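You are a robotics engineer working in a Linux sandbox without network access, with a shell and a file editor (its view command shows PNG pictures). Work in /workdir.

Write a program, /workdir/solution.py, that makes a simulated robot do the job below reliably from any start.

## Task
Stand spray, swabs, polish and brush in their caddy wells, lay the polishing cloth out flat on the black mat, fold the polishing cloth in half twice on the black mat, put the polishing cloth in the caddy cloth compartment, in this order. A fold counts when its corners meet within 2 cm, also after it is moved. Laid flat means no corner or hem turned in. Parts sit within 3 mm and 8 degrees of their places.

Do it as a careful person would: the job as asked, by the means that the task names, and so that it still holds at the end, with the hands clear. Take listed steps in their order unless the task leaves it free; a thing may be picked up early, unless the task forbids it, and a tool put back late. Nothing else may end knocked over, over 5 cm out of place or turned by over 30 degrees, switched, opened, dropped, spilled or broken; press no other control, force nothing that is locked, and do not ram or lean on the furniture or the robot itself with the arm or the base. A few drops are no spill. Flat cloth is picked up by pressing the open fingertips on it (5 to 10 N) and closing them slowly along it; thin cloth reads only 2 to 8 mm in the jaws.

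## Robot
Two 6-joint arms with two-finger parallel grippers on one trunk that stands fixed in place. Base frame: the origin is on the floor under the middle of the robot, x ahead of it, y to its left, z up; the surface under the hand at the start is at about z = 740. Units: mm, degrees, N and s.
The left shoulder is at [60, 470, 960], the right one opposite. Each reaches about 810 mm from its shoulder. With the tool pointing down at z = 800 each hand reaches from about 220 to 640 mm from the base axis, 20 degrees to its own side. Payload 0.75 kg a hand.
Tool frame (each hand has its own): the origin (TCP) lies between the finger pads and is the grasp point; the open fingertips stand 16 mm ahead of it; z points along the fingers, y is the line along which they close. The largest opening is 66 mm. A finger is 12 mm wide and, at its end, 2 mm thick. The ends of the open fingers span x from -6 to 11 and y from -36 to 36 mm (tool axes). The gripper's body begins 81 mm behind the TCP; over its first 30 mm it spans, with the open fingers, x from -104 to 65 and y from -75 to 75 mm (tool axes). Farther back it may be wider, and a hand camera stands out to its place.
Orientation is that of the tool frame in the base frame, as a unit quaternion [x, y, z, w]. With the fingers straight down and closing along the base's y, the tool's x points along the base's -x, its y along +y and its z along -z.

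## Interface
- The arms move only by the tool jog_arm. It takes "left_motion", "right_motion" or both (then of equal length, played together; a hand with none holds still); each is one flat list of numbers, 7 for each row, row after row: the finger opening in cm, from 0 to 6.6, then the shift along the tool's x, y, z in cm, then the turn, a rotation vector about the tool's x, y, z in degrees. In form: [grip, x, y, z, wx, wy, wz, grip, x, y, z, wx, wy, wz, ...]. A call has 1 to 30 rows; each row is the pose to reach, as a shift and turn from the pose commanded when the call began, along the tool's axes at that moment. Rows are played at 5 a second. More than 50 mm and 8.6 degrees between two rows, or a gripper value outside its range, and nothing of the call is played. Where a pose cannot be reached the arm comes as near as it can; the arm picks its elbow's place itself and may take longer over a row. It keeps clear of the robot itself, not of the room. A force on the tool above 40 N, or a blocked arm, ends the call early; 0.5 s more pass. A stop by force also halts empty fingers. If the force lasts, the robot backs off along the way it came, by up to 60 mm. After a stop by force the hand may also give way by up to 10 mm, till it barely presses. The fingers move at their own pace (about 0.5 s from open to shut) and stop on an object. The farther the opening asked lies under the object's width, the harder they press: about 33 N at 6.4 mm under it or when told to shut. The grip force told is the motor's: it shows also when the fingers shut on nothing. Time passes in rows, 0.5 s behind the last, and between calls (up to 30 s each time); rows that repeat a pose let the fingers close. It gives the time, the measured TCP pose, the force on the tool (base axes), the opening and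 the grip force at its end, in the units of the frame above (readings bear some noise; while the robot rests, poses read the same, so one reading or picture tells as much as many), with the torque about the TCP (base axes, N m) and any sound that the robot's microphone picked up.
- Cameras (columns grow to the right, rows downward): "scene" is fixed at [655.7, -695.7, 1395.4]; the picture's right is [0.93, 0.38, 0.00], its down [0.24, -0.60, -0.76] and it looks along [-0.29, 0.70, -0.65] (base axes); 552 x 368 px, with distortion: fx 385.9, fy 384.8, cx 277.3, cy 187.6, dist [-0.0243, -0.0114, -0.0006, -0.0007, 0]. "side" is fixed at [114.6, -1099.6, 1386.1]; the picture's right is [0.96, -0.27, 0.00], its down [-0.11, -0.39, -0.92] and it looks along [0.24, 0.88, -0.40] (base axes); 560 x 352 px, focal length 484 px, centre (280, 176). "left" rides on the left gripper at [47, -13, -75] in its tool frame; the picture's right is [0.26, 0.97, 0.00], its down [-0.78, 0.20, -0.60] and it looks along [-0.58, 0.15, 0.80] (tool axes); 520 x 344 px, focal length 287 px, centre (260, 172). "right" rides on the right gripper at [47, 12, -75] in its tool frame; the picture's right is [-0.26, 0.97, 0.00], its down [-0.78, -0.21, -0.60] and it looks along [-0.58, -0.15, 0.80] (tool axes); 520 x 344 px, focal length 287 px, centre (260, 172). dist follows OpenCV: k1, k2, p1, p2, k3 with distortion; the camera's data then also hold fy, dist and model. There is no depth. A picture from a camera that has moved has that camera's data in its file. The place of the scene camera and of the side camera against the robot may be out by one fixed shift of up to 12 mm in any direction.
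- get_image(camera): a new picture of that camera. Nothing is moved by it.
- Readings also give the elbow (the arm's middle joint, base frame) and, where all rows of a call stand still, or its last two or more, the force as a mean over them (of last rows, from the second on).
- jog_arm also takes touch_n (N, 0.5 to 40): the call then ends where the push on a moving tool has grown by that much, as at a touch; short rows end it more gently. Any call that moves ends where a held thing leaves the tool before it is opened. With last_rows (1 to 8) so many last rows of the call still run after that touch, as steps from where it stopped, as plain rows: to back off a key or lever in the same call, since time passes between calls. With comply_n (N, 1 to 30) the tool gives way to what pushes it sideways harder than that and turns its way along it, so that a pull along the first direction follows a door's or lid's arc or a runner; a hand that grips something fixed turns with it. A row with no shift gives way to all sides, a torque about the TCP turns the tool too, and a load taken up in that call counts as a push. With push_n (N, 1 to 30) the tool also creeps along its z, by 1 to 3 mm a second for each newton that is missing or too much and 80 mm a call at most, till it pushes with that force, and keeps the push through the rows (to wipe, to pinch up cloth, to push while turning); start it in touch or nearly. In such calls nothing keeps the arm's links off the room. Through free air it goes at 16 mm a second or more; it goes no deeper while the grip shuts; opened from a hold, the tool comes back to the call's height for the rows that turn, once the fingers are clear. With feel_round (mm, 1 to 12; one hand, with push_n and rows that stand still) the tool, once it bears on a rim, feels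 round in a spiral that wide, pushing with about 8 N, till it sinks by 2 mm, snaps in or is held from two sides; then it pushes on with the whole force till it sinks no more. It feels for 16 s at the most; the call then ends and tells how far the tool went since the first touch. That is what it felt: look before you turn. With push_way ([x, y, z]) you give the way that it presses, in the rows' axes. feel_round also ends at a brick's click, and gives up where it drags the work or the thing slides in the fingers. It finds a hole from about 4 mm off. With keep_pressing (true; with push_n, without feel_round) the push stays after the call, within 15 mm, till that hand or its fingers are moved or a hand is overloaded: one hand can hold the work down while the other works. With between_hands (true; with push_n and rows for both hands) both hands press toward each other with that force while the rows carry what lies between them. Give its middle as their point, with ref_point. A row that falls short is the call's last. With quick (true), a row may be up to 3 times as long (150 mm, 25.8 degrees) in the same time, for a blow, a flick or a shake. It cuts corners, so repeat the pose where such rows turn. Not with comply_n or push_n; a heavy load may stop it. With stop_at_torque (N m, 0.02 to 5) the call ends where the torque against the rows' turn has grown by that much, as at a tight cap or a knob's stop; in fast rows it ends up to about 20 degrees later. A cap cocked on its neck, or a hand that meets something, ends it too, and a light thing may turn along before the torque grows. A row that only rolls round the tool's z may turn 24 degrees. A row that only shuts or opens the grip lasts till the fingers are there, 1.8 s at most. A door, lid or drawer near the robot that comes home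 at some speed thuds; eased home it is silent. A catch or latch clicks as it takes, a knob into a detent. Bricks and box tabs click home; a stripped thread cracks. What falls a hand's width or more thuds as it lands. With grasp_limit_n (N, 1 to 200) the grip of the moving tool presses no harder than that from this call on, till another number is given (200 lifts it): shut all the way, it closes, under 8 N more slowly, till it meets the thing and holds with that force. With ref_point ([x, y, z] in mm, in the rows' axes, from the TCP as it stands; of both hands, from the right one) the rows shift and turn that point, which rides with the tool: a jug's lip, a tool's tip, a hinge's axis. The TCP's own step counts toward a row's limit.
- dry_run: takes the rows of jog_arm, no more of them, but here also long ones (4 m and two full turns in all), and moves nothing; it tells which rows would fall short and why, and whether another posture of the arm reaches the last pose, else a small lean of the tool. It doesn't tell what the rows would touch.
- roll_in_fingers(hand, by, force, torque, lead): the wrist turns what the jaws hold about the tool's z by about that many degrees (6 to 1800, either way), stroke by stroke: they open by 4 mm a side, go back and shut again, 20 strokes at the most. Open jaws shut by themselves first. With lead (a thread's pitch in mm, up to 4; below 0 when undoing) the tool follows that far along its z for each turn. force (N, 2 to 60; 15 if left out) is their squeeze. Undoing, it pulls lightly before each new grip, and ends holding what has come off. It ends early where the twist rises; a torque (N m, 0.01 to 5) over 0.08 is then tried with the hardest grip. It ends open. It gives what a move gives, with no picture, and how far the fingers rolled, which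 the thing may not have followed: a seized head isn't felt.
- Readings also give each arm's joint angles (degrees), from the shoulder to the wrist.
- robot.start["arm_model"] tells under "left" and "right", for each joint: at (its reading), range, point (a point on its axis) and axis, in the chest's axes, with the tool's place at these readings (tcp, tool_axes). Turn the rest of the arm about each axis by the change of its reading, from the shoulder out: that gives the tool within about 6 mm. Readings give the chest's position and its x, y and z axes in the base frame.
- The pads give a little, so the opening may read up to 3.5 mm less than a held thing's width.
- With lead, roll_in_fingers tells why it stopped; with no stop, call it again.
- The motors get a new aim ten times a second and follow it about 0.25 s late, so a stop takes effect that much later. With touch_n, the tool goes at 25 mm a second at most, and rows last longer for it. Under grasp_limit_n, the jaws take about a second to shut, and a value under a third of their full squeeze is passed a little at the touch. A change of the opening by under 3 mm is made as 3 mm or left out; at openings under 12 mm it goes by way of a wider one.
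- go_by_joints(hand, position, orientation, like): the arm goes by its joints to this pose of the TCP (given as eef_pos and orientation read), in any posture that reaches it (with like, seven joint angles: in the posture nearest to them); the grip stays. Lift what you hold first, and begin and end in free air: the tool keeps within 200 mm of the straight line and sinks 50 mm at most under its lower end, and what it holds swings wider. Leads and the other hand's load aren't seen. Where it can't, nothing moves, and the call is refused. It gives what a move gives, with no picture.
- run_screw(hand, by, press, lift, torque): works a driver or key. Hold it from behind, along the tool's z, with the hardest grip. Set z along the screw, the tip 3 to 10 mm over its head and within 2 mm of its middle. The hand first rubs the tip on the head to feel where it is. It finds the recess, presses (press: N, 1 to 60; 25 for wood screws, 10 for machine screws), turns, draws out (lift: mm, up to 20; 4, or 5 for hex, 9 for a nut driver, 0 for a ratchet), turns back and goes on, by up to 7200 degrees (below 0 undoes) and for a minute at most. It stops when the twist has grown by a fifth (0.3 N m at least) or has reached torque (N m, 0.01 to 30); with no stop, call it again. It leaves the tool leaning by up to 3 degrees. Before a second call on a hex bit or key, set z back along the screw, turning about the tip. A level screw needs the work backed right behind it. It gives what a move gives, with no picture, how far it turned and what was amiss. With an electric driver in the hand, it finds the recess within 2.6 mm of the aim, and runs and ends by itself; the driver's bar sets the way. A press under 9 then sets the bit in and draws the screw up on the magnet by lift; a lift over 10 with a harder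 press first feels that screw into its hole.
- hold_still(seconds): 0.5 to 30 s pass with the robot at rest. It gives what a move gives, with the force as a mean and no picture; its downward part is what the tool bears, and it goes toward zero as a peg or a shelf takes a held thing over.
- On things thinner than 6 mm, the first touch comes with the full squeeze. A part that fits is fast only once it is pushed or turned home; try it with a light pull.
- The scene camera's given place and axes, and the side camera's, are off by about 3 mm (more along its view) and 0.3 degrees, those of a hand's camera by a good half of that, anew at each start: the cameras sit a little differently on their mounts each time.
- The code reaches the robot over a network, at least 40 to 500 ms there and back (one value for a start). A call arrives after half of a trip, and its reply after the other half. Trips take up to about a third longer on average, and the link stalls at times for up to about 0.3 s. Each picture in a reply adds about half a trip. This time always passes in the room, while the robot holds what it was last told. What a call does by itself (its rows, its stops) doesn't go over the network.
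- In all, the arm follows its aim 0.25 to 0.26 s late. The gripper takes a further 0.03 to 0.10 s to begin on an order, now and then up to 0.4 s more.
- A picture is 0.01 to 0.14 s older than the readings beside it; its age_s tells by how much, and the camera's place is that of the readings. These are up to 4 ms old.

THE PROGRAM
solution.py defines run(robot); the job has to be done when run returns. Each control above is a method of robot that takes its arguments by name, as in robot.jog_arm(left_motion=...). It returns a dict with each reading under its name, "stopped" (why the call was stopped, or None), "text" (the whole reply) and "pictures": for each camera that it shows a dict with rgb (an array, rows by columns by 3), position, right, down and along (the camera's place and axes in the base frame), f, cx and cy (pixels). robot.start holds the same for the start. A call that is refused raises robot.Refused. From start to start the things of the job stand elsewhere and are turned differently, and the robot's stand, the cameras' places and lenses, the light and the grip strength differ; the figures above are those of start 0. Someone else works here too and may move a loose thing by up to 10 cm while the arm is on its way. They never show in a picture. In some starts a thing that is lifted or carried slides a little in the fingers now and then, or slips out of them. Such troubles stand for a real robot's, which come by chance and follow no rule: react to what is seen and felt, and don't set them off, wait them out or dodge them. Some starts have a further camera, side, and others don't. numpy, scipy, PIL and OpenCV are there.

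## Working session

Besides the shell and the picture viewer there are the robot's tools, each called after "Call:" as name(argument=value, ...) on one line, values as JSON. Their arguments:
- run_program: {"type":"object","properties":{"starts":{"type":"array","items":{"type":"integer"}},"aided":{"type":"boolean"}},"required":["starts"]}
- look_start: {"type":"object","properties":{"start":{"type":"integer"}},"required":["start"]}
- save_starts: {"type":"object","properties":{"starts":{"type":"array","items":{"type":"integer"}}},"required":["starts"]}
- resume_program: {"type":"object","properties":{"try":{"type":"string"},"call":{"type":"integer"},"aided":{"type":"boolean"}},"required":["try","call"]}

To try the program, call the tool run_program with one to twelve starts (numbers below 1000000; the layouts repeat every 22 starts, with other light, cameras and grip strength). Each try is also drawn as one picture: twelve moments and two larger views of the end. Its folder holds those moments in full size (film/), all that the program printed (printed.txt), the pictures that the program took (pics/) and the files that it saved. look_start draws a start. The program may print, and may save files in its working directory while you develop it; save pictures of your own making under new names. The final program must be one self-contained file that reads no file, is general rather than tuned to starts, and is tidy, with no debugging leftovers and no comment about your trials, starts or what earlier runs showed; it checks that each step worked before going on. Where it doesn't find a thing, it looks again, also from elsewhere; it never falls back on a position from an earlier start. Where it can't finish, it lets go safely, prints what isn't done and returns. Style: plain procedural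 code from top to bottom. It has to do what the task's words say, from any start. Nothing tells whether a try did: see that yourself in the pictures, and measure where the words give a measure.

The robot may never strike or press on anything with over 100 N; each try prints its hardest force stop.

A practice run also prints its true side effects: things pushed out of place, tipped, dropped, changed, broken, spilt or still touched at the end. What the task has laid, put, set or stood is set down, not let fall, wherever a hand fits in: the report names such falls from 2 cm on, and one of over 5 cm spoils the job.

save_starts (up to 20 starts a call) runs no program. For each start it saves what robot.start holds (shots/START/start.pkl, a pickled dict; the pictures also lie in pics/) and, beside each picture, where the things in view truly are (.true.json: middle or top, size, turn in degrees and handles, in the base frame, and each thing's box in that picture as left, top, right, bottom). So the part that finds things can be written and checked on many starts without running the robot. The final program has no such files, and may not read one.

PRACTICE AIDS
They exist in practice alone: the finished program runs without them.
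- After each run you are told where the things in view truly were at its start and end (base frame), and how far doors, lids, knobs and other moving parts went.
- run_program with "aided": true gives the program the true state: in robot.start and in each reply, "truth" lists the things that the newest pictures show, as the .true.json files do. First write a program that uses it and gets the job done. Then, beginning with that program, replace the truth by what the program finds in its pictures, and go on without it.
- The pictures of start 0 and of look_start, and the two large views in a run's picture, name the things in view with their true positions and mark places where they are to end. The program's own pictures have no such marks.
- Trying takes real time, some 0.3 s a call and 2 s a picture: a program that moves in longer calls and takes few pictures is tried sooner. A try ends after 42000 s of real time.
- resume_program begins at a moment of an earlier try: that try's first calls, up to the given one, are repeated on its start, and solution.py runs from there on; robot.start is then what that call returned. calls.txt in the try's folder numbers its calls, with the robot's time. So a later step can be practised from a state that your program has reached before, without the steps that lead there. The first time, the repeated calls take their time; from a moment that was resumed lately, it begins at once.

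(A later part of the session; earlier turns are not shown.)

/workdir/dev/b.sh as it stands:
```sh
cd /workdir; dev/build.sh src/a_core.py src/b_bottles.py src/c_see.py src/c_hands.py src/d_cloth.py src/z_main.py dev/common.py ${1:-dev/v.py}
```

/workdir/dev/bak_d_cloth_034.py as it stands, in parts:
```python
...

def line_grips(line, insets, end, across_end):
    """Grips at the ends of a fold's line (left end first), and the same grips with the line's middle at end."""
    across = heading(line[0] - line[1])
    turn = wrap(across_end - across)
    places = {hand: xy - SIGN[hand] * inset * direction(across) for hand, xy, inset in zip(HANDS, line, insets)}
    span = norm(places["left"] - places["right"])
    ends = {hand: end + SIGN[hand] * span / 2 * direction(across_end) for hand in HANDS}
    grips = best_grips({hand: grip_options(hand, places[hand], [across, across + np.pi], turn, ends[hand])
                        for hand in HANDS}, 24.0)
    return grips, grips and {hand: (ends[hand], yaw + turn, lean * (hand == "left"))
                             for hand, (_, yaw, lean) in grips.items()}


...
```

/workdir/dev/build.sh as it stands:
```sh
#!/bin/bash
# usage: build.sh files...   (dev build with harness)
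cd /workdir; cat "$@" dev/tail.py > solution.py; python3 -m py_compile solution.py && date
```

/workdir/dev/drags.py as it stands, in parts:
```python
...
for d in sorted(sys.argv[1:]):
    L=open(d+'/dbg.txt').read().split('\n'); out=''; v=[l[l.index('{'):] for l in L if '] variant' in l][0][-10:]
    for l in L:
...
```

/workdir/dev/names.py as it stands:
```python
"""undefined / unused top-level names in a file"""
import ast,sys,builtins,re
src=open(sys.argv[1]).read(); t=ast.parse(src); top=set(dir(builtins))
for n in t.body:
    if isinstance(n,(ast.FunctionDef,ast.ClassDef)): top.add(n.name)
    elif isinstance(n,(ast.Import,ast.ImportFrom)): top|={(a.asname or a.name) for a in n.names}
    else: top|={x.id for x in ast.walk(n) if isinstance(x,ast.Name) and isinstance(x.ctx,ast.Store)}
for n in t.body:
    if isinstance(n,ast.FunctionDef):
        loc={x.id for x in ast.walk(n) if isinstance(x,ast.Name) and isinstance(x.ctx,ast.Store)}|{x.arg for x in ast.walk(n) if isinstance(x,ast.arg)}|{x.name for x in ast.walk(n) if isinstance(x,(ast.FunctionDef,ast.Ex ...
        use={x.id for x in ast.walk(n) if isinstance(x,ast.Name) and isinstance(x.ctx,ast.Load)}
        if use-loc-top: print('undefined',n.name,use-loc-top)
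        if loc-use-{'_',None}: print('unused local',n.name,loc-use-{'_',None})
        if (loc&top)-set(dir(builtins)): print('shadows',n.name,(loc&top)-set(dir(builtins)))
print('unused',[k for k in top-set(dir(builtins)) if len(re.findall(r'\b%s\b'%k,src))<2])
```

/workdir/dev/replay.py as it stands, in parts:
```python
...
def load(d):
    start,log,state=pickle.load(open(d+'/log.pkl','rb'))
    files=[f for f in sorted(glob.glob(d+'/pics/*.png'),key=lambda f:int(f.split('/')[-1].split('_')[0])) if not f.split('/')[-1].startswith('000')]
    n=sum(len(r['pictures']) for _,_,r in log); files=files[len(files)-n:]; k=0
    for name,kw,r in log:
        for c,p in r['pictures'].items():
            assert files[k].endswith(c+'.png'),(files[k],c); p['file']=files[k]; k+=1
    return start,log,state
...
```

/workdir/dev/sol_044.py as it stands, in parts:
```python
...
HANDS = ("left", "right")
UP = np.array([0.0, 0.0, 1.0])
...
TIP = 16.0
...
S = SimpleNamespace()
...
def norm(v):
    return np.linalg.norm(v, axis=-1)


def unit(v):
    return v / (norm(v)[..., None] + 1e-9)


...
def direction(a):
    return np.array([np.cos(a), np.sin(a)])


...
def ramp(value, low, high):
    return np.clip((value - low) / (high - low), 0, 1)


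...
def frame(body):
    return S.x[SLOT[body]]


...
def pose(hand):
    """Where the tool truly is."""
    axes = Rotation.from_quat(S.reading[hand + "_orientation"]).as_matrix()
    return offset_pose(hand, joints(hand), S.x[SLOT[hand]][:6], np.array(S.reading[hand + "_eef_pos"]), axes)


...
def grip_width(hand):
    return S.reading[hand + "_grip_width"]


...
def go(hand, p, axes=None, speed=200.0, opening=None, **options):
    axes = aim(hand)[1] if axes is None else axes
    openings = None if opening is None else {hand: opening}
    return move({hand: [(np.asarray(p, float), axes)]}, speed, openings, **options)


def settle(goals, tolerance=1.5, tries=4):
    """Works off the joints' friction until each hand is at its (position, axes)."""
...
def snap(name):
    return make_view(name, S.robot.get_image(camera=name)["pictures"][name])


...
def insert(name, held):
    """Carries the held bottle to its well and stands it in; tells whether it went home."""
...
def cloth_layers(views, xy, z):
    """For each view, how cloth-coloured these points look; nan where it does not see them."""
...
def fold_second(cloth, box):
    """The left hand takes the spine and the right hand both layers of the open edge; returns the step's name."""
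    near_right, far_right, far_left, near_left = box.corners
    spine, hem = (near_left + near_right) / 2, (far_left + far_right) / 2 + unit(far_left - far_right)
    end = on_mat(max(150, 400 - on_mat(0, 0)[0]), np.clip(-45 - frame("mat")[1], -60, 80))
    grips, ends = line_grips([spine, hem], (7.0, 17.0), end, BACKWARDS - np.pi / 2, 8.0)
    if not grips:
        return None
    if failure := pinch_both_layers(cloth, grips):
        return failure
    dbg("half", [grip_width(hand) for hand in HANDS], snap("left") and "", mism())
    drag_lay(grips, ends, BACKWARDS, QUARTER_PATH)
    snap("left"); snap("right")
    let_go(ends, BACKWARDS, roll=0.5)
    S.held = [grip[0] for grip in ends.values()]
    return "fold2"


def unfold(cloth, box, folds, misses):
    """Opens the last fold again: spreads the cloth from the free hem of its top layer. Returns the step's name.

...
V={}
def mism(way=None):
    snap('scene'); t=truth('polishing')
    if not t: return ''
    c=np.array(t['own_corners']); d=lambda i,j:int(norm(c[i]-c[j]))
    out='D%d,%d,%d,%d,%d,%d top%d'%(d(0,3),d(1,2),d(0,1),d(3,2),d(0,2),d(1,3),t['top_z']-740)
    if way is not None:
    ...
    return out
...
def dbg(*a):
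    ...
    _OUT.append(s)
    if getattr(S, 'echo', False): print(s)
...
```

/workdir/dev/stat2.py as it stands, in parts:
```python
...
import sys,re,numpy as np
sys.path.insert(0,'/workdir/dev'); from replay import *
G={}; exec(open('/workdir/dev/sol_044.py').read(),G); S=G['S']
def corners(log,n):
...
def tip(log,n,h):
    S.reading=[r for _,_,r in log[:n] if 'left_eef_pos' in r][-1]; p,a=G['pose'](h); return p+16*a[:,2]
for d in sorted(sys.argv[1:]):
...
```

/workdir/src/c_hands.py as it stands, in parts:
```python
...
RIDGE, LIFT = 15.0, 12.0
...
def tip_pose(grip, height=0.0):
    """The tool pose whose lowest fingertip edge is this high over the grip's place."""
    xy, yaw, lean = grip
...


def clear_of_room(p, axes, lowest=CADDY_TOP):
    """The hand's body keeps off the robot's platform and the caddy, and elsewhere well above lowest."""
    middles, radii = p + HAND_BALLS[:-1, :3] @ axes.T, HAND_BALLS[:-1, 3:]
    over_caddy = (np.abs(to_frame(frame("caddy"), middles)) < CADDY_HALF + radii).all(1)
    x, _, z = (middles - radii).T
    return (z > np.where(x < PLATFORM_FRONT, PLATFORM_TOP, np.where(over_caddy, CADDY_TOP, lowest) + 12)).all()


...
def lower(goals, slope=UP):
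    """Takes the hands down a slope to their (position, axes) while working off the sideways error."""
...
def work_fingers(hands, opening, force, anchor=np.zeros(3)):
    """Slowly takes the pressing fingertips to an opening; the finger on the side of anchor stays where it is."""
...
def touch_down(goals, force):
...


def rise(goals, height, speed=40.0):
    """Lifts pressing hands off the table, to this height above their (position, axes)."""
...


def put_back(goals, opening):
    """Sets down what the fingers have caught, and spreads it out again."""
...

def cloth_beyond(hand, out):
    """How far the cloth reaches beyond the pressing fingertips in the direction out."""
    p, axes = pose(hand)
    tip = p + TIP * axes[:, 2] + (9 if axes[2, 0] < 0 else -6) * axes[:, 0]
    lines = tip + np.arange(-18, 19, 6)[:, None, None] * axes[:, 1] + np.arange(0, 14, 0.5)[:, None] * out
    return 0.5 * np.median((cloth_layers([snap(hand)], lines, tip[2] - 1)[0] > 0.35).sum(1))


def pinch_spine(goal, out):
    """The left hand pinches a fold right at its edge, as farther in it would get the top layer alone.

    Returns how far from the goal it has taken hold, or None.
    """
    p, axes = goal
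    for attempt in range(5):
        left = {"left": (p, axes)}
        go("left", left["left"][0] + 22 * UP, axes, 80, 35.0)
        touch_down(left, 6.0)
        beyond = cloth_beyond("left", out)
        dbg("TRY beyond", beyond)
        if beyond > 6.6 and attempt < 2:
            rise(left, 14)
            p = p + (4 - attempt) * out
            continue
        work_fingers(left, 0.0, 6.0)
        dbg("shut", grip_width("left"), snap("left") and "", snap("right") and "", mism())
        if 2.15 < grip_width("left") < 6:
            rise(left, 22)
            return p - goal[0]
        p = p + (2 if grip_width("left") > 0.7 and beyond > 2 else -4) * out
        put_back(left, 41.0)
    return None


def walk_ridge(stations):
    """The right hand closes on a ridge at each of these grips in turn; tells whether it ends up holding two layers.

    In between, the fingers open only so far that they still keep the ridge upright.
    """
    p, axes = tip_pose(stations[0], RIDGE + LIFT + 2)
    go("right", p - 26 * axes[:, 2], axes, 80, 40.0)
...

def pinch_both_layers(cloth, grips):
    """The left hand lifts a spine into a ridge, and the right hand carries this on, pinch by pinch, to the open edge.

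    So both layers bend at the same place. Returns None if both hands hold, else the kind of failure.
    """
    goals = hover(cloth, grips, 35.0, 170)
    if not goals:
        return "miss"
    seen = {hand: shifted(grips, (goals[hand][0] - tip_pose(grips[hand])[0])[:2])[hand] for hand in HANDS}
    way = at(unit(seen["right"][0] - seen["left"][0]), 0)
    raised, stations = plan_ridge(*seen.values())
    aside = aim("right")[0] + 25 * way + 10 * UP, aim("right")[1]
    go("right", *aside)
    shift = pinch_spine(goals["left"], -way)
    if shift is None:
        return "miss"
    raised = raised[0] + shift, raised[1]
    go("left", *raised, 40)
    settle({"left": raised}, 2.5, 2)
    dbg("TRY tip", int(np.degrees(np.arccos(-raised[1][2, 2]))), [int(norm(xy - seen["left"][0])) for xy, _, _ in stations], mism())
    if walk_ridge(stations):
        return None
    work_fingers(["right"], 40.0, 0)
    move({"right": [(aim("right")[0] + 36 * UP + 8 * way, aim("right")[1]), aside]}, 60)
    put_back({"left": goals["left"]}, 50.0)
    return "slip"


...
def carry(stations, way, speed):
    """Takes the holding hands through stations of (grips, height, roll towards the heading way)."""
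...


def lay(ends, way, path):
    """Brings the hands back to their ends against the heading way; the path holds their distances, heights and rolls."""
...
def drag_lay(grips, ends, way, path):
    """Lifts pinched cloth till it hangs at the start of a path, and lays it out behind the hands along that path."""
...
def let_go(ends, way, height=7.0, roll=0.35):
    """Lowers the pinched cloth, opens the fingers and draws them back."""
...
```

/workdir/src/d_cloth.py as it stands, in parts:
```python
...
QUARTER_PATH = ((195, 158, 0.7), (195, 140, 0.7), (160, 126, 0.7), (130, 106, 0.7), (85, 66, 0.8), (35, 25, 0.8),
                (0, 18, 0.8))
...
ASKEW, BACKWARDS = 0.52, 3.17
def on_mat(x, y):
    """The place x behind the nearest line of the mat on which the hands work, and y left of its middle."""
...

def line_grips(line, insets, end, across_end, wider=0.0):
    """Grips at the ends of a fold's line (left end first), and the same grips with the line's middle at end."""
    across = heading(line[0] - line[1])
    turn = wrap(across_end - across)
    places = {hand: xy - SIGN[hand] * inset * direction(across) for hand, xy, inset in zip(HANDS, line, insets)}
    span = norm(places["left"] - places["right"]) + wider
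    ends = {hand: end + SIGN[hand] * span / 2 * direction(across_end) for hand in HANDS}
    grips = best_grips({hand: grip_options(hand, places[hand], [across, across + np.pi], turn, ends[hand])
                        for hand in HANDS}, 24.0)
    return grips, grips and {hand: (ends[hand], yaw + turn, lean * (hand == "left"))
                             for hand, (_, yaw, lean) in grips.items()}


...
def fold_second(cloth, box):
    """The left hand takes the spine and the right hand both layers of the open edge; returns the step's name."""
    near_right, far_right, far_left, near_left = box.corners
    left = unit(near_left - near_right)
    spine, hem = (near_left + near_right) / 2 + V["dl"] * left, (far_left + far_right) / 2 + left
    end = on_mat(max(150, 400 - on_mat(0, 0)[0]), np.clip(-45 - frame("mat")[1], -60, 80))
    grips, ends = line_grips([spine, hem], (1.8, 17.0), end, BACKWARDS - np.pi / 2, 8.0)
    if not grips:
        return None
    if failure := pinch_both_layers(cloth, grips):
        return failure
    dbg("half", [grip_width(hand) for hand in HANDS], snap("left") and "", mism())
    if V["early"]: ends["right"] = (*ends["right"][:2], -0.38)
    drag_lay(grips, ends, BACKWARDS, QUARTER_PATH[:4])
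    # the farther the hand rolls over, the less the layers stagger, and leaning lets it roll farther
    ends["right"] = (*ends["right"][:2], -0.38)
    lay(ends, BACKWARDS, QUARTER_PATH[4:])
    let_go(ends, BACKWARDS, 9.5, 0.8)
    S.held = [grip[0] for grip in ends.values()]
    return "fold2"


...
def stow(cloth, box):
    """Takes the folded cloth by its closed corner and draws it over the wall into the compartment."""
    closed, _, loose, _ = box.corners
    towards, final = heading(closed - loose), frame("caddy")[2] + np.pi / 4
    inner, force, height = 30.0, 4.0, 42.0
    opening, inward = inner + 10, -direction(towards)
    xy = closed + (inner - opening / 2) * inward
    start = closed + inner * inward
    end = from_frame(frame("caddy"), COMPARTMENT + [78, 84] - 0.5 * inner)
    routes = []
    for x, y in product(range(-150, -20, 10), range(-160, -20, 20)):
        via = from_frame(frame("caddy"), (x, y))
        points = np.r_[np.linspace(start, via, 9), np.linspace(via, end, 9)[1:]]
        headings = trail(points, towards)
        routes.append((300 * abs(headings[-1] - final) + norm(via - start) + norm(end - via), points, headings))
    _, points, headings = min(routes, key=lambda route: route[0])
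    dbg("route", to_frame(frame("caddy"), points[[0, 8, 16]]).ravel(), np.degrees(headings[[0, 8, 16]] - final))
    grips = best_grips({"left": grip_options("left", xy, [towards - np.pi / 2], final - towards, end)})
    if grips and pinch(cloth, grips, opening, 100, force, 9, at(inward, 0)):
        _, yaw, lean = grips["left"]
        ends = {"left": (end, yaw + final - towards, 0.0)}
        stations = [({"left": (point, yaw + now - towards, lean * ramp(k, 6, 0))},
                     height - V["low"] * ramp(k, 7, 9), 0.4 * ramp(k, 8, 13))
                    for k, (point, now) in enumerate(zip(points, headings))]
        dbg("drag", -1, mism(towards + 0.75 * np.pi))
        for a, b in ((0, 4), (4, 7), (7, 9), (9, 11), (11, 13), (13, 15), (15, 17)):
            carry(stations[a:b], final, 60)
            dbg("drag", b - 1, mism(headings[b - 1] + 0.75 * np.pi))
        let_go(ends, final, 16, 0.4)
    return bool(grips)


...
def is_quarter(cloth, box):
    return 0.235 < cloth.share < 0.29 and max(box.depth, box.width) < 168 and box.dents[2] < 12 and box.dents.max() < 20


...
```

```bash
cd /workdir && python3 - <<'EOF'
import re
def sub(path,a,b):
    s=open(path).read(); assert s.count(a)==1,(path,a,s.count(a)); open(path,'w').write(s.replace(a,b))
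def between(path,a,b,new):
    s=open(path).read(); i=s.index(a); j=s.index(b,i); open(path,'w').write(s[:i]+new+s[j:])
H,D='src/c_hands.py','src/d_cloth.py'
between(H,'def cloth_beyond','def pinch_both_layers','''def cloth_beyond(hand, out):
    """How far the cloth reaches beyond the pressing fingertips in the direction out."""
    axes = pose(hand)[1]
    tip = fingertips(hand) + (9 if axes[2, 0] < 0 else -6) * axes[:, 0]
    lines = tip + np.arange(-18, 19, 6)[:, None, None] * axes[:, 1] + np.arange(0, 14, 0.5)[:, None] * out
    return 0.5 * np.median((cloth_layers([snap(hand)], lines, tip[2] - 1)[0] > 0.35).sum(1))


def pinch_spine(goal, out):
    """The left hand pinches a fold just inside its edge; farther in or out it would get the top layer alone.

    Returns how far from the goal it has taken hold, or None.
    """
    p, axes = goal
    for attempt in range(6):
        left = {"left": (p, axes)}
        go("left", p + 22 * UP, axes, 80, 35.0)
        touch_down(left, 6.0)
        excess = cloth_beyond("left", out) - 5.25
        dbg("TRY beyond", excess + 5.25)
        if abs(excess) > 2 + 0.4 * attempt and attempt < 3:
            rise(left, 14)
        else:
            work_fingers(left, 0.0, 6.0)
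            dbg("shut", grip_width("left"), snap("left") and "", snap("right") and "", mism())
            if 2.15 < grip_width("left") < 6:
                rise(left, 22)
                return p - goal[0]
            put_back(left, 41.0)
        p = p + np.clip(excess, -4, 4) * out
    return None


def slide_on_ridge(grip):
    """Takes the right hand to a grip, its fingers open only so far that they still keep the ridge upright."""
    goals = {"right": tip_pose(grip, RIDGE)}
    work_fingers(goals, 23.0, 0)
    go("right", *tip_pose(grip, RIDGE + 4), 35)
    lower(goals)
    settle(goals)


def walk_ridge(stations, way):
    """The right hand closes on a ridge at each of these grips in turn; tells whether it ends up holding two layers.

    Where the ridge's end is bunched up, it takes hold a little farther back against the direction way.
    """
    p, axes = tip_pose(stations[0], RIDGE + LIFT + 2)
    go("right", p - 26 * axes[:, 2], axes, 80, 40.0)
    go("right", p, axes, 60)
    for index, grip in enumerate(stations):
        right = {"right": tip_pose(grip, RIDGE)}
        if index:
            slide_on_ridge(grip)
        else:
            lower(right)
            settle(right)
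        dbg("air", pose("right")[0] - right["right"][0], snap("right") and "")
        work_fingers(right, 3.0, 0)
        dbg("step", grip_width("right"), snap("right") and "", mism())
        if index < 2:
            rise(right, LIFT / (index + 1))
    xy, yaw, lean = stations[-1]
    for back in (0, 0, 10, 20):
        if back:
            slide_on_ridge((xy - back * way[:2], yaw, lean))
        else:
            work_fingers(["right"], 14.0, 0)
        work_fingers(["right"], 0.0, 0)
        dbg("step", grip_width("right"), snap("right") and "", mism())
        if grip_width("right") < 5:
            break
    return 2.7 < grip_width("right") < 7.5


''')
sub(H,'if walk_ridge(stations):','if walk_ridge(stations, way):')
sub(H,'''def clear_of_room(''','''def fingertips(hand):
    p, axes = pose(hand)
    return p + TIP * axes[:, 2]


def clear_of_room(''')
between(D,'    left = unit(near_left - near_right)\n','    let_go(ends, BACKWARDS, 9.5','''    spine, hem = (near_left + near_right) / 2, (far_left + far_right) / 2 + unit(far_left - far_right)
    end = on_mat(max(150, 400 - on_mat(0, 0)[0]), np.clip(-41 - frame("mat")[1], -56, 84))
    grips, ends = line_grips([spine, hem], (2.7, V["inset"]), end, BACKWARDS - np.pi / 2)
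    if not grips:
        return None
    if failure := pinch_both_layers(cloth, grips):
        return failure
    dbg("half", [grip_width(hand) for hand in HANDS], snap("left") and "", mism())
    span = norm((fingertips("left") - fingertips("right"))[:2]) + V["wider"]
    dbg("TRY span", span, norm(ends["left"][0] - ends["right"][0]) + 8)
    xy, yaw = ends["left"][0] + span * direction(BACKWARDS + np.pi / 2), ends["right"][1]
    ends["right"] = xy, yaw, 0.0
    drag_lay(grips, ends, BACKWARDS, QUARTER_PATH[:4])
    # the farther the hand rolls over, the less the layers stagger, and leaning lets it roll farther
    ends["right"] = xy, yaw, -0.38
    lay(ends, BACKWARDS, QUARTER_PATH[4:])
''')
sub(D,'def line_grips(line, insets, end, across_end, wider=0.0):','def line_grips(line, insets, end, across_end):')
sub(D,'places["right"]) + wider\n','places["right"])\n')
between(D,'        stations = [({"left": (point','        let_go(ends, final','''        carry([({"left": (point, yaw + now - towards, lean * ramp(k, 6, 0))}, 42 - 12 * ramp(k, 6, 8), 0.4 * ramp(k, 8, 13))
               for k, (point, now) in enumerate(zip(points, headings))], final, 60)
        dbg("lay", grip_width("left"), mism())
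''')
sub(D,'    inner, force, height = 30.0, 4.0, 42.0\n    opening, inward = inner + 10, -direction(towards)\n','    inner, opening, inward = 30.0, 40.0, -direction(towards)\n')
sub(D,'opening, 100, force, 9,','opening, 100, 4.0, 9,')
sub(D,'max(box.depth, box.width) < 168 and box.dents[2] < 12 and box.dents.max() < 20','max(box.depth, box.width) < 170 and box.dents[2] < 17 and box.dents.max() < 22')
EOF
cat > dev/spans.py <<'EOF'
import sys,re,numpy as np
sys.path.insert(0,'/workdir/dev'); from replay import *
G={}; exec(open('/workdir/dev/sol_044.py').read(),G); S=G['S']
def tip(log,n,h):
    S.reading=[r for _,_,r in log[:n] if 'left_eef_pos' in r][-1]; p,a=G['pose'](h); return p+16*a[:,2]
for d in sorted(sys.argv[1:]):
    T=open(d+'/dbg.txt').read()
    if '] half' not in T: continue
    _,log,st=load(d); S.x=st['x']; T=T[T.rindex('\n',0,T.index('] half')):]; out=d[-3:]
    for m in list(re.finditer(r"\[(\d+) t\d+\] (half|hang|lay)",T))[:3]:
        n=int(m[1]); out+=' %s %.0f'%(m[2],np.linalg.norm((tip(log,n,'left')-tip(log,n,'right'))[:2]))
    for m in re.finditer(r"\[(\d+) t\d+\] drag (\d+)",T):
        t=tip(log,int(m[1]),'left'); out+=' | %s (%d,%d,%d)'%(m[2],*G['to_frame'](G['frame']('caddy'),t),t[2]-740)
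    print(out)
EOF
python3 dev/spans.py runs/048_* | cut -c1-150
```

```text
858 half 133 hang 129 lay 124 | 3 (-67,-183,42) | 6 (-63,-101,44) | 8 (-60,-44,43) | 10 (-31,-21,49) | 12 (1,-3,45) | 14 (33,9,44) | 16 (62,26,42)
860 half 122 hang 125 lay 124 | 3 (-68,-156,39) | 6 (-64,-87,42) | 8 (-59,-44,37) | 10 (-29,-23,39) | 12 (3,-3,33) | 14 (32,9,32) | 16 (63,25,31)
861 half 128 hang 131 lay 120 | 3 (-61,-213,43) | 6 (-61,-111,44) | 8 (-59,-43,37) | 10 (-29,-21,37) | 12 (1,-5,32) | 14 (31,9,31) | 16 (63,26,30)
862 half 130 hang 133 lay 122
863 half 128 hang 132 lay 122 | 3 (-37,-208,43) | 6 (-42,-109,45) | 8 (-48,-44,39) | 10 (-19,-22,35) | 12 (7,-5,32) | 14 (35,7,30) | 16 (64,25,30)
864 half 127 hang 131 lay 122 | 3 (-65,-171,42) | 6 (-63,-95,42) | 8 (-58,-43,43) | 10 (-29,-22,50) | 12 (2,-3,46) | 14 (32,10,44) | 16 (64,26,41)
866 half 128 hang 132 lay 121 | 3 (-70,-235,42) | 6 (-71,-122,44) | 8 (-68,-44,42) | 10 (-36,-22,49) | 12 (-3,-4,45) | 14 (31,7,43) | 16 (64,25,41)
867 half 125 hang 130 lay 122 | 3 (-68,-164,43) | 6 (-63,-92,44) | 8 (-61,-42,43) | 10 (-30,-23,50) | 12 (3,-5,46) | 14 (34,10,43) | 16 (62,25,43)
869 half 130 hang 132 lay 120 | 3 (-66,-180,43) | 6 (-62,-101,44) | 8 (-58,-42,37) | 10 (-29,-22,38) | 12 (4,-3,34) | 14 (32,8,31) | 16 (62,26,30)
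872 half 129 hang 127 lay 125
874 half 126 hang 131 lay 121 | 3 (-64,-204,42) | 6 (-61,-106,45) | 8 (-59,-44,44) | 10 (-31,-23,49) | 12 (2,-5,45) | 14 (31,9,42) | 16 (63,27,43)
878 half 128 hang 128 lay 122
```

```bash
cd /workdir && cat > dev/v.py <<'EOF'
STARTS=[884,885,880,888,881,887,890,892,893,895,897,898]
def variant(k):
    V.update(steps=14,inset=[17.,20.][k%2],wider=11)
    dbg('variant',V)
def stop_here(history,cloth,box):
    return len(_LOG)>660
EOF
python3 -c "print([s%22 for s in [884,885,880,888,881,887,890,892,893,895,897,898]])"; sh dev/b.sh; python3 dev/names.py solution.py | grep -v shadows | head; timeout 550 python dev/t_mock.py 884 885 2>&1 | tail -6 | cut -c1-200
```

```text
[4, 5, 0, 8, 1, 7, 10, 12, 13, 15, 17, 18]
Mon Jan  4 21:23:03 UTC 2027
unused local stop_here {'a'}
unused local stop_here {'cloth', 'history', 'box'}
unused ['restore']
   laid 360 [538, 97, -92, 12] [529, -185, 87, 0]
   laid 360 [265, 83, -84, 0] [296, -194, 97, 0]
   stretch True   laid 205 [445, 101, -92, 0] [435, -183, 87, 0]
   laid 195 [326, -13, -33, 24] [432, -83, -33, 0]
   stow True  route [ -31.  -296.9  -50.   -40.    63.    29. ] [ 3.7 43.1  9.1]
   t 453 calls 285 cpu 6
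```

Call:
run_program(starts=[884,885,880,888,881,887,890,892,893,895,897,898], aided=true)

```text
start 884: the program ran to its end; ended at 747 s after 561 calls; force stops 0; side effects: none; picture: runs/049_start884/film.png
truly, at the start (base frame, mm): spray bottle middle [294.0, 294.0, 791.0], turned 152.0 degrees; swab tube middle [308.0, 6.0, 781.0], turned 15.0 degrees; polish bottle middle [260.0, 459.0, 777.0], turned 154.0 degrees; lens brush middle [265.0, 347.0, 780.0], turned -115.0 degrees; polishing cloth middle [503.0, -26.0, 754.0], its own corners [[482.0, 83.0, 741.0], [496.0, -14.0, 742.0], [603.0, -148.0, 741.0], [393.0, -39.0, 743.0]], 34% lying open; black mat top [486.0, -12.0, 740.0], turned -83.0 degrees; caddy cloth compartment top [449.0, 292.0, 744.0], turned -83.0 degrees; disc care caddy middle [444.0, 331.0, 753.0], turned -83.0 degrees
truly, at the end (base frame, mm): spray bottle middle [505.0, 439.0, 795.0], turned -164.0 degrees; swab tube middle [457.0, 432.0, 785.0], turned 83.0 degrees; polish bottle middle [408.0, 428.0, 781.0], turned 162.0 degrees; lens brush middle [364.0, 422.0, 784.0], turned -74.0 degrees; polishing cloth middle [460.0, 305.0, 748.0], its own corners [[406.0, 219.0, 746.0], [403.0, 227.0, 754.0], [396.0, 229.0, 749.0], [399.0, 223.0, 747.0]], 26% lying open; black mat top [486.0, -12.0, 740.0], turned -83.0 degrees; caddy cloth compartment top [449.0, 292.0, 744.0], turned -83.0 degrees; disc care caddy middle [444.0, 331.0, 753.0], turned -83.0 degrees

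start 885: the program ran to its end; ended at 926 s after 704 calls; force stops 0; side effects: none; picture: runs/049_start885/film.png
truly, at the start (base frame, mm): spray bottle middle [334.0, 16.0, 791.0], turned 15.0 degrees; swab tube middle [288.0, 275.0, 781.0], turned -70.0 degrees; polish bottle middle [366.0, 105.0, 777.0], turned 125.0 degrees; lens brush middle [316.0, 476.0, 780.0], turned -75.0 degrees; polishing cloth middle [453.0, -148.0, 754.0], its own corners [[407.0, -35.0, 741.0], [458.0, -112.0, 741.0], [595.0, -231.0, 741.0], [347.0, -209.0, 741.0]], 36% lying open; black mat top [413.0, -41.0, 740.0], turned -92.0 degrees; caddy cloth compartment top [422.0, 264.0, 744.0], turned -92.0 degrees; disc care caddy middle [424.0, 304.0, 753.0], turned -92.0 degrees
truly, at the end (base frame, mm): spray bottle middle [497.0, 404.0, 795.0], turned 72.0 degrees; swab tube middle [447.0, 408.0, 785.0], turned -36.0 degrees; polish bottle middle [400.0, 409.0, 781.0], turned 171.0 degrees; lens brush middle [354.0, 411.0, 784.0], turned -79.0 degrees; polishing cloth middle [379.0, -35.0, 743.0], its own corners [[284.0, 111.0, 741.0], [281.0, -175.0, 748.0], [514.0, -185.0, 741.0], [519.0, 110.0, 751.0]], 86% lying open; black mat top [413.0, -41.0, 740.0], turned -92.0 degrees; caddy cloth compartment top [416.0, 269.0, 744.0], turned -93.0 degrees; disc care caddy middle [418.0, 309.0, 753.0], turned -93.0 degrees

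start 880: the program ran to its end; ended at 715 s after 557 calls; force stops 0; side effects: none; picture: runs/049_start880/film.png
truly, at the start (base frame, mm): spray bottle middle [293.0, 143.0, 791.0], turned 93.0 degrees; swab tube middle [340.0, 249.0, 781.0], turned -36.0 degrees; polish bottle middle [308.0, 427.0, 777.0], turned 44.0 degrees; lens brush middle [363.0, 410.0, 780.0], turned -122.0 degrees; polishing cloth middle [544.0, -66.0, 756.0], its own corners [[564.0, 45.0, 741.0], [556.0, -48.0, 741.0], [621.0, -171.0, 745.0], [433.0, -35.0, 741.0]], 31% lying open; black mat top [479.0, -76.0, 740.0], turned -93.0 degrees; caddy cloth compartment top [495.0, 229.0, 744.0], turned -93.0 degrees; disc care caddy middle [497.0, 269.0, 753.0], turned -93.0 degrees
truly, at the end (base frame, mm): spray bottle middle [577.0, 364.0, 795.0], turned 143.0 degrees; swab tube middle [527.0, 367.0, 785.0], turned -1.0 degrees; polish bottle middle [479.0, 370.0, 781.0], turned 51.0 degrees; lens brush middle [434.0, 372.0, 784.0], turned -112.0 degrees; polishing cloth middle [512.0, 234.0, 749.0], its own corners [[452.0, 153.0, 747.0], [448.0, 163.0, 755.0], [439.0, 166.0, 750.0], [441.0, 162.0, 746.0]], 26% lying open; black mat top [479.0, -76.0, 740.0], turned -93.0 degrees; caddy cloth compartment top [495.0, 229.0, 744.0], turned -93.0 degrees; disc care caddy middle [497.0, 268.0, 753.0], turned -93.0 degrees

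start 888: the program ran to its end; ended at 738 s after 579 calls; force stops 0; side effects: none; picture: runs/049_start888/film.png
truly, at the start (base frame, mm): spray bottle middle [331.0, 79.0, 791.0], turned 134.0 degrees; swab tube middle [369.0, 365.0, 781.0], turned -70.0 degrees; polish bottle middle [374.0, 301.0, 777.0], turned 165.0 degrees; lens brush middle [312.0, 407.0, 780.0], turned -84.0 degrees; polishing cloth middle [509.0, -42.0, 755.0], its own corners [[483.0, 60.0, 743.0], [514.0, -13.0, 741.0], [611.0, -158.0, 741.0], [397.0, -59.0, 743.0]], 33% lying open; black mat top [491.0, -1.0, 740.0], turned -93.0 degrees; caddy cloth compartment top [509.0, 304.0, 744.0], turned -93.0 degrees; disc care caddy middle [512.0, 344.0, 753.0], turned -93.0 degrees
truly, at the end (base frame, mm): spray bottle middle [593.0, 439.0, 795.0], turned -173.0 degrees; swab tube middle [543.0, 442.0, 785.0], turned -8.0 degrees; polish bottle middle [494.0, 445.0, 781.0], turned -173.0 degrees; lens brush middle [450.0, 448.0, 784.0], turned -74.0 degrees; polishing cloth middle [527.0, 311.0, 748.0], its own corners [[458.0, 235.0, 746.0], [462.0, 243.0, 754.0], [453.0, 243.0, 750.0], [453.0, 242.0, 749.0]], 26% lying open; black mat top [491.0, -1.0, 740.0], turned -93.0 degrees; caddy cloth compartment top [510.0, 304.0, 744.0], turned -94.0 degrees; disc care caddy middle [512.0, 344.0, 753.0], turned -94.0 degrees

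start 881: the program ran to its end; ended at 767 s after 573 calls; force stops 0; side effects: none; picture: runs/049_start881/film.png
truly, at the start (base frame, mm): spray bottle middle [348.0, 228.0, 791.0], turned -139.0 degrees; swab tube middle [366.0, 93.0, 781.0], turned 29.0 degrees; polish bottle middle [323.0, 313.0, 777.0], turned 102.0 degrees; lens brush middle [309.0, 403.0, 780.0], turned -59.0 degrees; polishing cloth middle [595.0, -124.0, 753.0], its own corners [[610.0, -9.0, 741.0], [605.0, -108.0, 741.0], [636.0, -265.0, 741.0], [472.0, -119.0, 741.0]], 35% lying open; black mat top [494.0, -73.0, 740.0], turned -94.0 degrees; caddy cloth compartment top [515.0, 232.0, 744.0], turned -94.0 degrees; disc care caddy middle [517.0, 272.0, 753.0], turned -94.0 degrees
truly, at the end (base frame, mm): spray bottle middle [598.0, 365.0, 795.0], turned -104.0 degrees; swab tube middle [549.0, 369.0, 785.0], turned 76.0 degrees; polish bottle middle [501.0, 373.0, 781.0], turned 129.0 degrees; lens brush middle [456.0, 376.0, 784.0], turned -46.0 degrees; polishing cloth middle [529.0, 237.0, 748.0], its own corners [[462.0, 160.0, 746.0], [461.0, 168.0, 754.0], [458.0, 167.0, 750.0], [461.0, 163.0, 747.0]], 26% lying open; black mat top [494.0, -73.0, 740.0], turned -94.0 degrees; caddy cloth compartment top [515.0, 232.0, 744.0], turned -94.0 degrees; disc care caddy middle [518.0, 271.0, 753.0], turned -94.0 degrees

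start 887: the program ran to its end; ended at 692 s after 569 calls; force stops 0; side effects: none; picture: runs/049_start887/film.png
truly, at the start (base frame, mm): spray bottle middle [363.0, 90.0, 791.0], turned 99.0 degrees; swab tube middle [296.0, 154.0, 781.0], turned -126.0 degrees; polish bottle middle [328.0, 336.0, 777.0], turned 17.0 degrees; lens brush middle [328.0, 419.0, 780.0], turned -91.0 degrees; polishing cloth middle [528.0, -193.0, 753.0], its own corners [[525.0, -74.0, 741.0], [539.0, -170.0, 741.0], [633.0, -315.0, 741.0], [415.0, -202.0, 741.0]], 34% lying open; black mat top [487.0, -75.0, 740.0], turned -92.0 degrees; caddy cloth compartment top [498.0, 230.0, 744.0], turned -92.0 degrees; disc care caddy middle [500.0, 270.0, 753.0], turned -92.0 degrees
truly, at the end (base frame, mm): spray bottle middle [578.0, 366.0, 795.0], turned 146.0 degrees; swab tube middle [528.0, 368.0, 785.0], turned -78.0 degrees; polish bottle middle [481.0, 370.0, 781.0], turned 35.0 degrees; lens brush middle [436.0, 372.0, 784.0], turned -82.0 degrees; polishing cloth middle [513.0, 239.0, 748.0], its own corners [[451.0, 158.0, 746.0], [448.0, 169.0, 754.0], [442.0, 170.0, 749.0], [441.0, 166.0, 747.0]], 26% lying open; black mat top [487.0, -75.0, 740.0], turned -92.0 degrees; caddy cloth compartment top [499.0, 230.0, 744.0], turned -92.0 degrees; disc care caddy middle [500.0, 270.0, 753.0], turned -92.0 degrees

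start 890: the program ran to its end; ended at 829 s after 583 calls; force stops 0; side effects: none; picture: runs/049_start890/film.png
truly, at the start (base frame, mm): spray bottle middle [405.0, 45.0, 791.0], turned -75.0 degrees; swab tube middle [369.0, -42.0, 781.0], turned -133.0 degrees; polish bottle middle [325.0, 430.0, 777.0], turned -161.0 degrees; lens brush middle [437.0, 420.0, 780.0], turned -86.0 degrees; polishing cloth middle [497.0, -122.0, 755.0], its own corners [[472.0, -15.0, 741.0], [507.0, -93.0, 741.0], [601.0, -238.0, 741.0], [385.0, -130.0, 741.0]], 34% lying open; black mat top [438.0, -108.0, 740.0], turned -96.0 degrees; caddy cloth compartment top [471.0, 196.0, 744.0], turned -96.0 degrees; disc care caddy middle [475.0, 235.0, 753.0], turned -96.0 degrees
truly, at the end (base frame, mm): spray bottle middle [560.0, 326.0, 795.0], turned -29.0 degrees; swab tube middle [510.0, 331.0, 785.0], turned -81.0 degrees; polish bottle middle [463.0, 337.0, 781.0], turned -158.0 degrees; lens brush middle [419.0, 342.0, 784.0], turned -85.0 degrees; polishing cloth middle [487.0, 193.0, 748.0], its own corners [[431.0, 106.0, 745.0], [428.0, 121.0, 752.0], [413.0, 126.0, 750.0], [414.0, 119.0, 748.0]], 27% lying open; black mat top [438.0, -108.0, 740.0], turned -96.0 degrees; caddy cloth compartment top [471.0, 196.0, 744.0], turned -96.0 degrees; disc care caddy middle [476.0, 235.0, 753.0], turned -96.0 degrees

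start 892: the program ran to its end; ended at 661 s after 568 calls; force stops 0; side effects: none; picture: runs/049_start892/film.png
truly, at the start (base frame, mm): spray bottle middle [338.0, 296.0, 791.0], turned -32.0 degrees; swab tube middle [366.0, -94.0, 781.0], turned -118.0 degrees; polish bottle middle [346.0, 166.0, 777.0], turned 159.0 degrees; lens brush middle [361.0, 237.0, 780.0], turned -106.0 degrees; polishing cloth middle [467.0, -124.0, 755.0], its own corners [[441.0, -15.0, 741.0], [472.0, -101.0, 741.0], [580.0, -206.0, 741.0], [351.0, -170.0, 741.0]], 32% lying open; black mat top [471.0, -124.0, 740.0], turned -97.0 degrees; caddy cloth compartment top [508.0, 179.0, 744.0], turned -97.0 degrees; disc care caddy middle [513.0, 219.0, 753.0], turned -97.0 degrees
truly, at the end (base frame, mm): spray bottle middle [597.0, 309.0, 795.0], turned 2.0 degrees; swab tube middle [550.0, 314.0, 785.0], turned -63.0 degrees; polish bottle middle [502.0, 320.0, 781.0], turned -153.0 degrees; lens brush middle [457.0, 326.0, 784.0], turned -76.0 degrees; polishing cloth middle [523.0, 186.0, 750.0], its own corners [[453.0, 114.0, 746.0], [453.0, 124.0, 760.0], [447.0, 127.0, 748.0], [448.0, 119.0, 748.0]], 26% lying open; black mat top [471.0, -124.0, 740.0], turned -97.0 degrees; caddy cloth compartment top [508.0, 179.0, 744.0], turned -97.0 degrees; disc care caddy middle [513.0, 219.0, 753.0], turned -97.0 degrees

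start 893: the program ran to its end; ended at 898 s after 588 calls; force stops 0; side effects: none; picture: runs/049_start893/film.png
truly, at the start (base frame, mm): spray bottle middle [346.0, 42.0, 791.0], turned -160.0 degrees; swab tube middle [274.0, 399.0, 781.0], turned 40.0 degrees; polish bottle middle [273.0, 318.0, 777.0], turned -141.0 degrees; lens brush middle [314.0, 243.0, 780.0], turned -124.0 degrees; polishing cloth middle [583.0, -101.0, 754.0], its own corners [[564.0, 12.0, 741.0], [594.0, -72.0, 741.0], [689.0, -222.0, 741.0], [468.0, -111.0, 741.0]], 36% lying open; black mat top [480.0, -78.0, 740.0], turned -90.0 degrees; caddy cloth compartment top [482.0, 227.0, 744.0], turned -90.0 degrees; disc care caddy middle [482.0, 267.0, 753.0], turned -90.0 degrees
truly, at the end (base frame, mm): spray bottle middle [557.0, 366.0, 795.0], turned -104.0 degrees; swab tube middle [507.0, 367.0, 785.0], turned 52.0 degrees; polish bottle middle [459.0, 366.0, 781.0], turned -104.0 degrees; lens brush middle [415.0, 367.0, 784.0], turned -81.0 degrees; polishing cloth middle [501.0, 235.0, 749.0], its own corners [[446.0, 151.0, 746.0], [432.0, 168.0, 753.0], [428.0, 167.0, 749.0], [435.0, 158.0, 746.0]], 26% lying open; black mat top [480.0, -78.0, 740.0], turned -90.0 degrees; caddy cloth compartment top [482.0, 227.0, 744.0], turned -90.0 degrees; disc care caddy middle [482.0, 266.0, 753.0], turned -90.0 degrees

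start 895: the program ran to its end; ended at 149 s after 125 calls; force stops 0; side effects: none; picture: runs/049_start895/film.png
truly, at the start (base frame, mm): spray bottle middle [325.0, 218.0, 791.0], turned 66.0 degrees; swab tube middle [335.0, 2.0, 781.0], turned 157.0 degrees; polish bottle middle [280.0, 367.0, 777.0], turned -107.0 degrees; lens brush middle [316.0, 268.0, 780.0], turned -74.0 degrees; polishing cloth middle [505.0, -55.0, 755.0], its own corners [[452.0, 45.0, 741.0], [514.0, -38.0, 741.0], [636.0, -148.0, 741.0], [403.0, -117.0, 741.0]], 33% lying open; black mat top [483.0, -83.0, 740.0], turned -90.0 degrees; caddy cloth compartment top [485.0, 222.0, 744.0], turned -90.0 degrees; disc care caddy middle [485.0, 262.0, 753.0], turned -90.0 degrees
truly, at the end (base frame, mm): spray bottle middle [361.0, 278.0, 773.0], turned -46.0 degrees; swab tube middle [335.0, 2.0, 781.0], turned 157.0 degrees; polish bottle middle [280.0, 367.0, 777.0], turned -107.0 degrees; lens brush middle [310.0, 283.0, 780.0], turned -77.0 degrees; polishing cloth middle [505.0, -55.0, 755.0], its own corners [[452.0, 45.0, 741.0], [514.0, -38.0, 741.0], [636.0, -148.0, 741.0], [403.0, -117.0, 741.0]], 33% lying open; black mat top [483.0, -83.0, 740.0], turned -90.0 degrees; caddy cloth compartment top [485.0, 222.0, 744.0], turned -90.0 degrees; disc care caddy middle [485.0, 262.0, 753.0], turned -90.0 degrees
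Not done: spray, swabs, polish, brush, polishing cloth (the spray would not go into its well)

start 897: the program ran to its end; ended at 833 s after 574 calls; force stops 0; side effects: none; picture: runs/049_start897/film.png
truly, at the start (base frame, mm): spray bottle middle [335.0, 394.0, 791.0], turned -92.0 degrees; swab tube middle [291.0, 144.0, 781.0], turned 20.0 degrees; polish bottle middle [377.0, 21.0, 777.0], turned -98.0 degrees; lens brush middle [301.0, 232.0, 780.0], turned -96.0 degrees; polishing cloth middle [498.0, -131.0, 754.0], its own corners [[500.0, -20.0, 741.0], [517.0, -117.0, 741.0], [577.0, -278.0, 741.0], [370.0, -124.0, 741.0]], 38% lying open; black mat top [475.0, -112.0, 740.0], turned -93.0 degrees; caddy cloth compartment top [493.0, 193.0, 744.0], turned -93.0 degrees; disc care caddy middle [496.0, 232.0, 753.0], turned -93.0 degrees
truly, at the end (base frame, mm): spray bottle middle [576.0, 328.0, 795.0], turned -81.0 degrees; swab tube middle [525.0, 331.0, 785.0], turned 75.0 degrees; polish bottle middle [477.0, 333.0, 781.0], turned -42.0 degrees; lens brush middle [433.0, 337.0, 784.0], turned -58.0 degrees; polishing cloth middle [508.0, 197.0, 750.0], its own corners [[438.0, 126.0, 745.0], [442.0, 130.0, 756.0], [434.0, 133.0, 751.0], [436.0, 132.0, 745.0]], 25% lying open; black mat top [475.0, -112.0, 740.0], turned -93.0 degrees; caddy cloth compartment top [493.0, 193.0, 744.0], turned -93.0 degrees; disc care caddy middle [496.0, 232.0, 753.0], turned -93.0 degrees

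start 898: the program ran to its end; ended at 833 s after 554 calls; force stops 0; side effects: none; picture: runs/049_start898/film.png
truly, at the start (base frame, mm): spray bottle middle [337.0, 455.0, 791.0], turned 153.0 degrees; swab tube middle [315.0, 227.0, 781.0], turned 14.0 degrees; polish bottle middle [321.0, -3.0, 777.0], turned -7.0 degrees; lens brush middle [319.0, 308.0, 780.0], turned -78.0 degrees; polishing cloth middle [571.0, -34.0, 754.0], its own corners [[547.0, 79.0, 741.0], [579.0, -8.0, 741.0], [673.0, -156.0, 741.0], [459.0, -45.0, 744.0]], 36% lying open; black mat top [486.0, -63.0, 740.0], turned -90.0 degrees; caddy cloth compartment top [488.0, 243.0, 744.0], turned -90.0 degrees; disc care caddy middle [488.0, 282.0, 753.0], turned -90.0 degrees
truly, at the end (base frame, mm): spray bottle middle [563.0, 381.0, 795.0], turned 155.0 degrees; swab tube middle [514.0, 382.0, 785.0], turned 57.0 degrees; polish bottle middle [465.0, 382.0, 781.0], turned 54.0 degrees; lens brush middle [420.0, 382.0, 784.0], turned -59.0 degrees; polishing cloth middle [503.0, 252.0, 748.0], its own corners [[445.0, 168.0, 746.0], [438.0, 181.0, 753.0], [430.0, 185.0, 749.0], [433.0, 177.0, 750.0]], 27% lying open; black mat top [486.0, -63.0, 740.0], turned -90.0 degrees; caddy cloth compartment top [488.0, 243.0, 744.0], turned -90.0 degrees; disc care caddy middle [488.0, 282.0, 753.0], turned -90.0 degrees
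```

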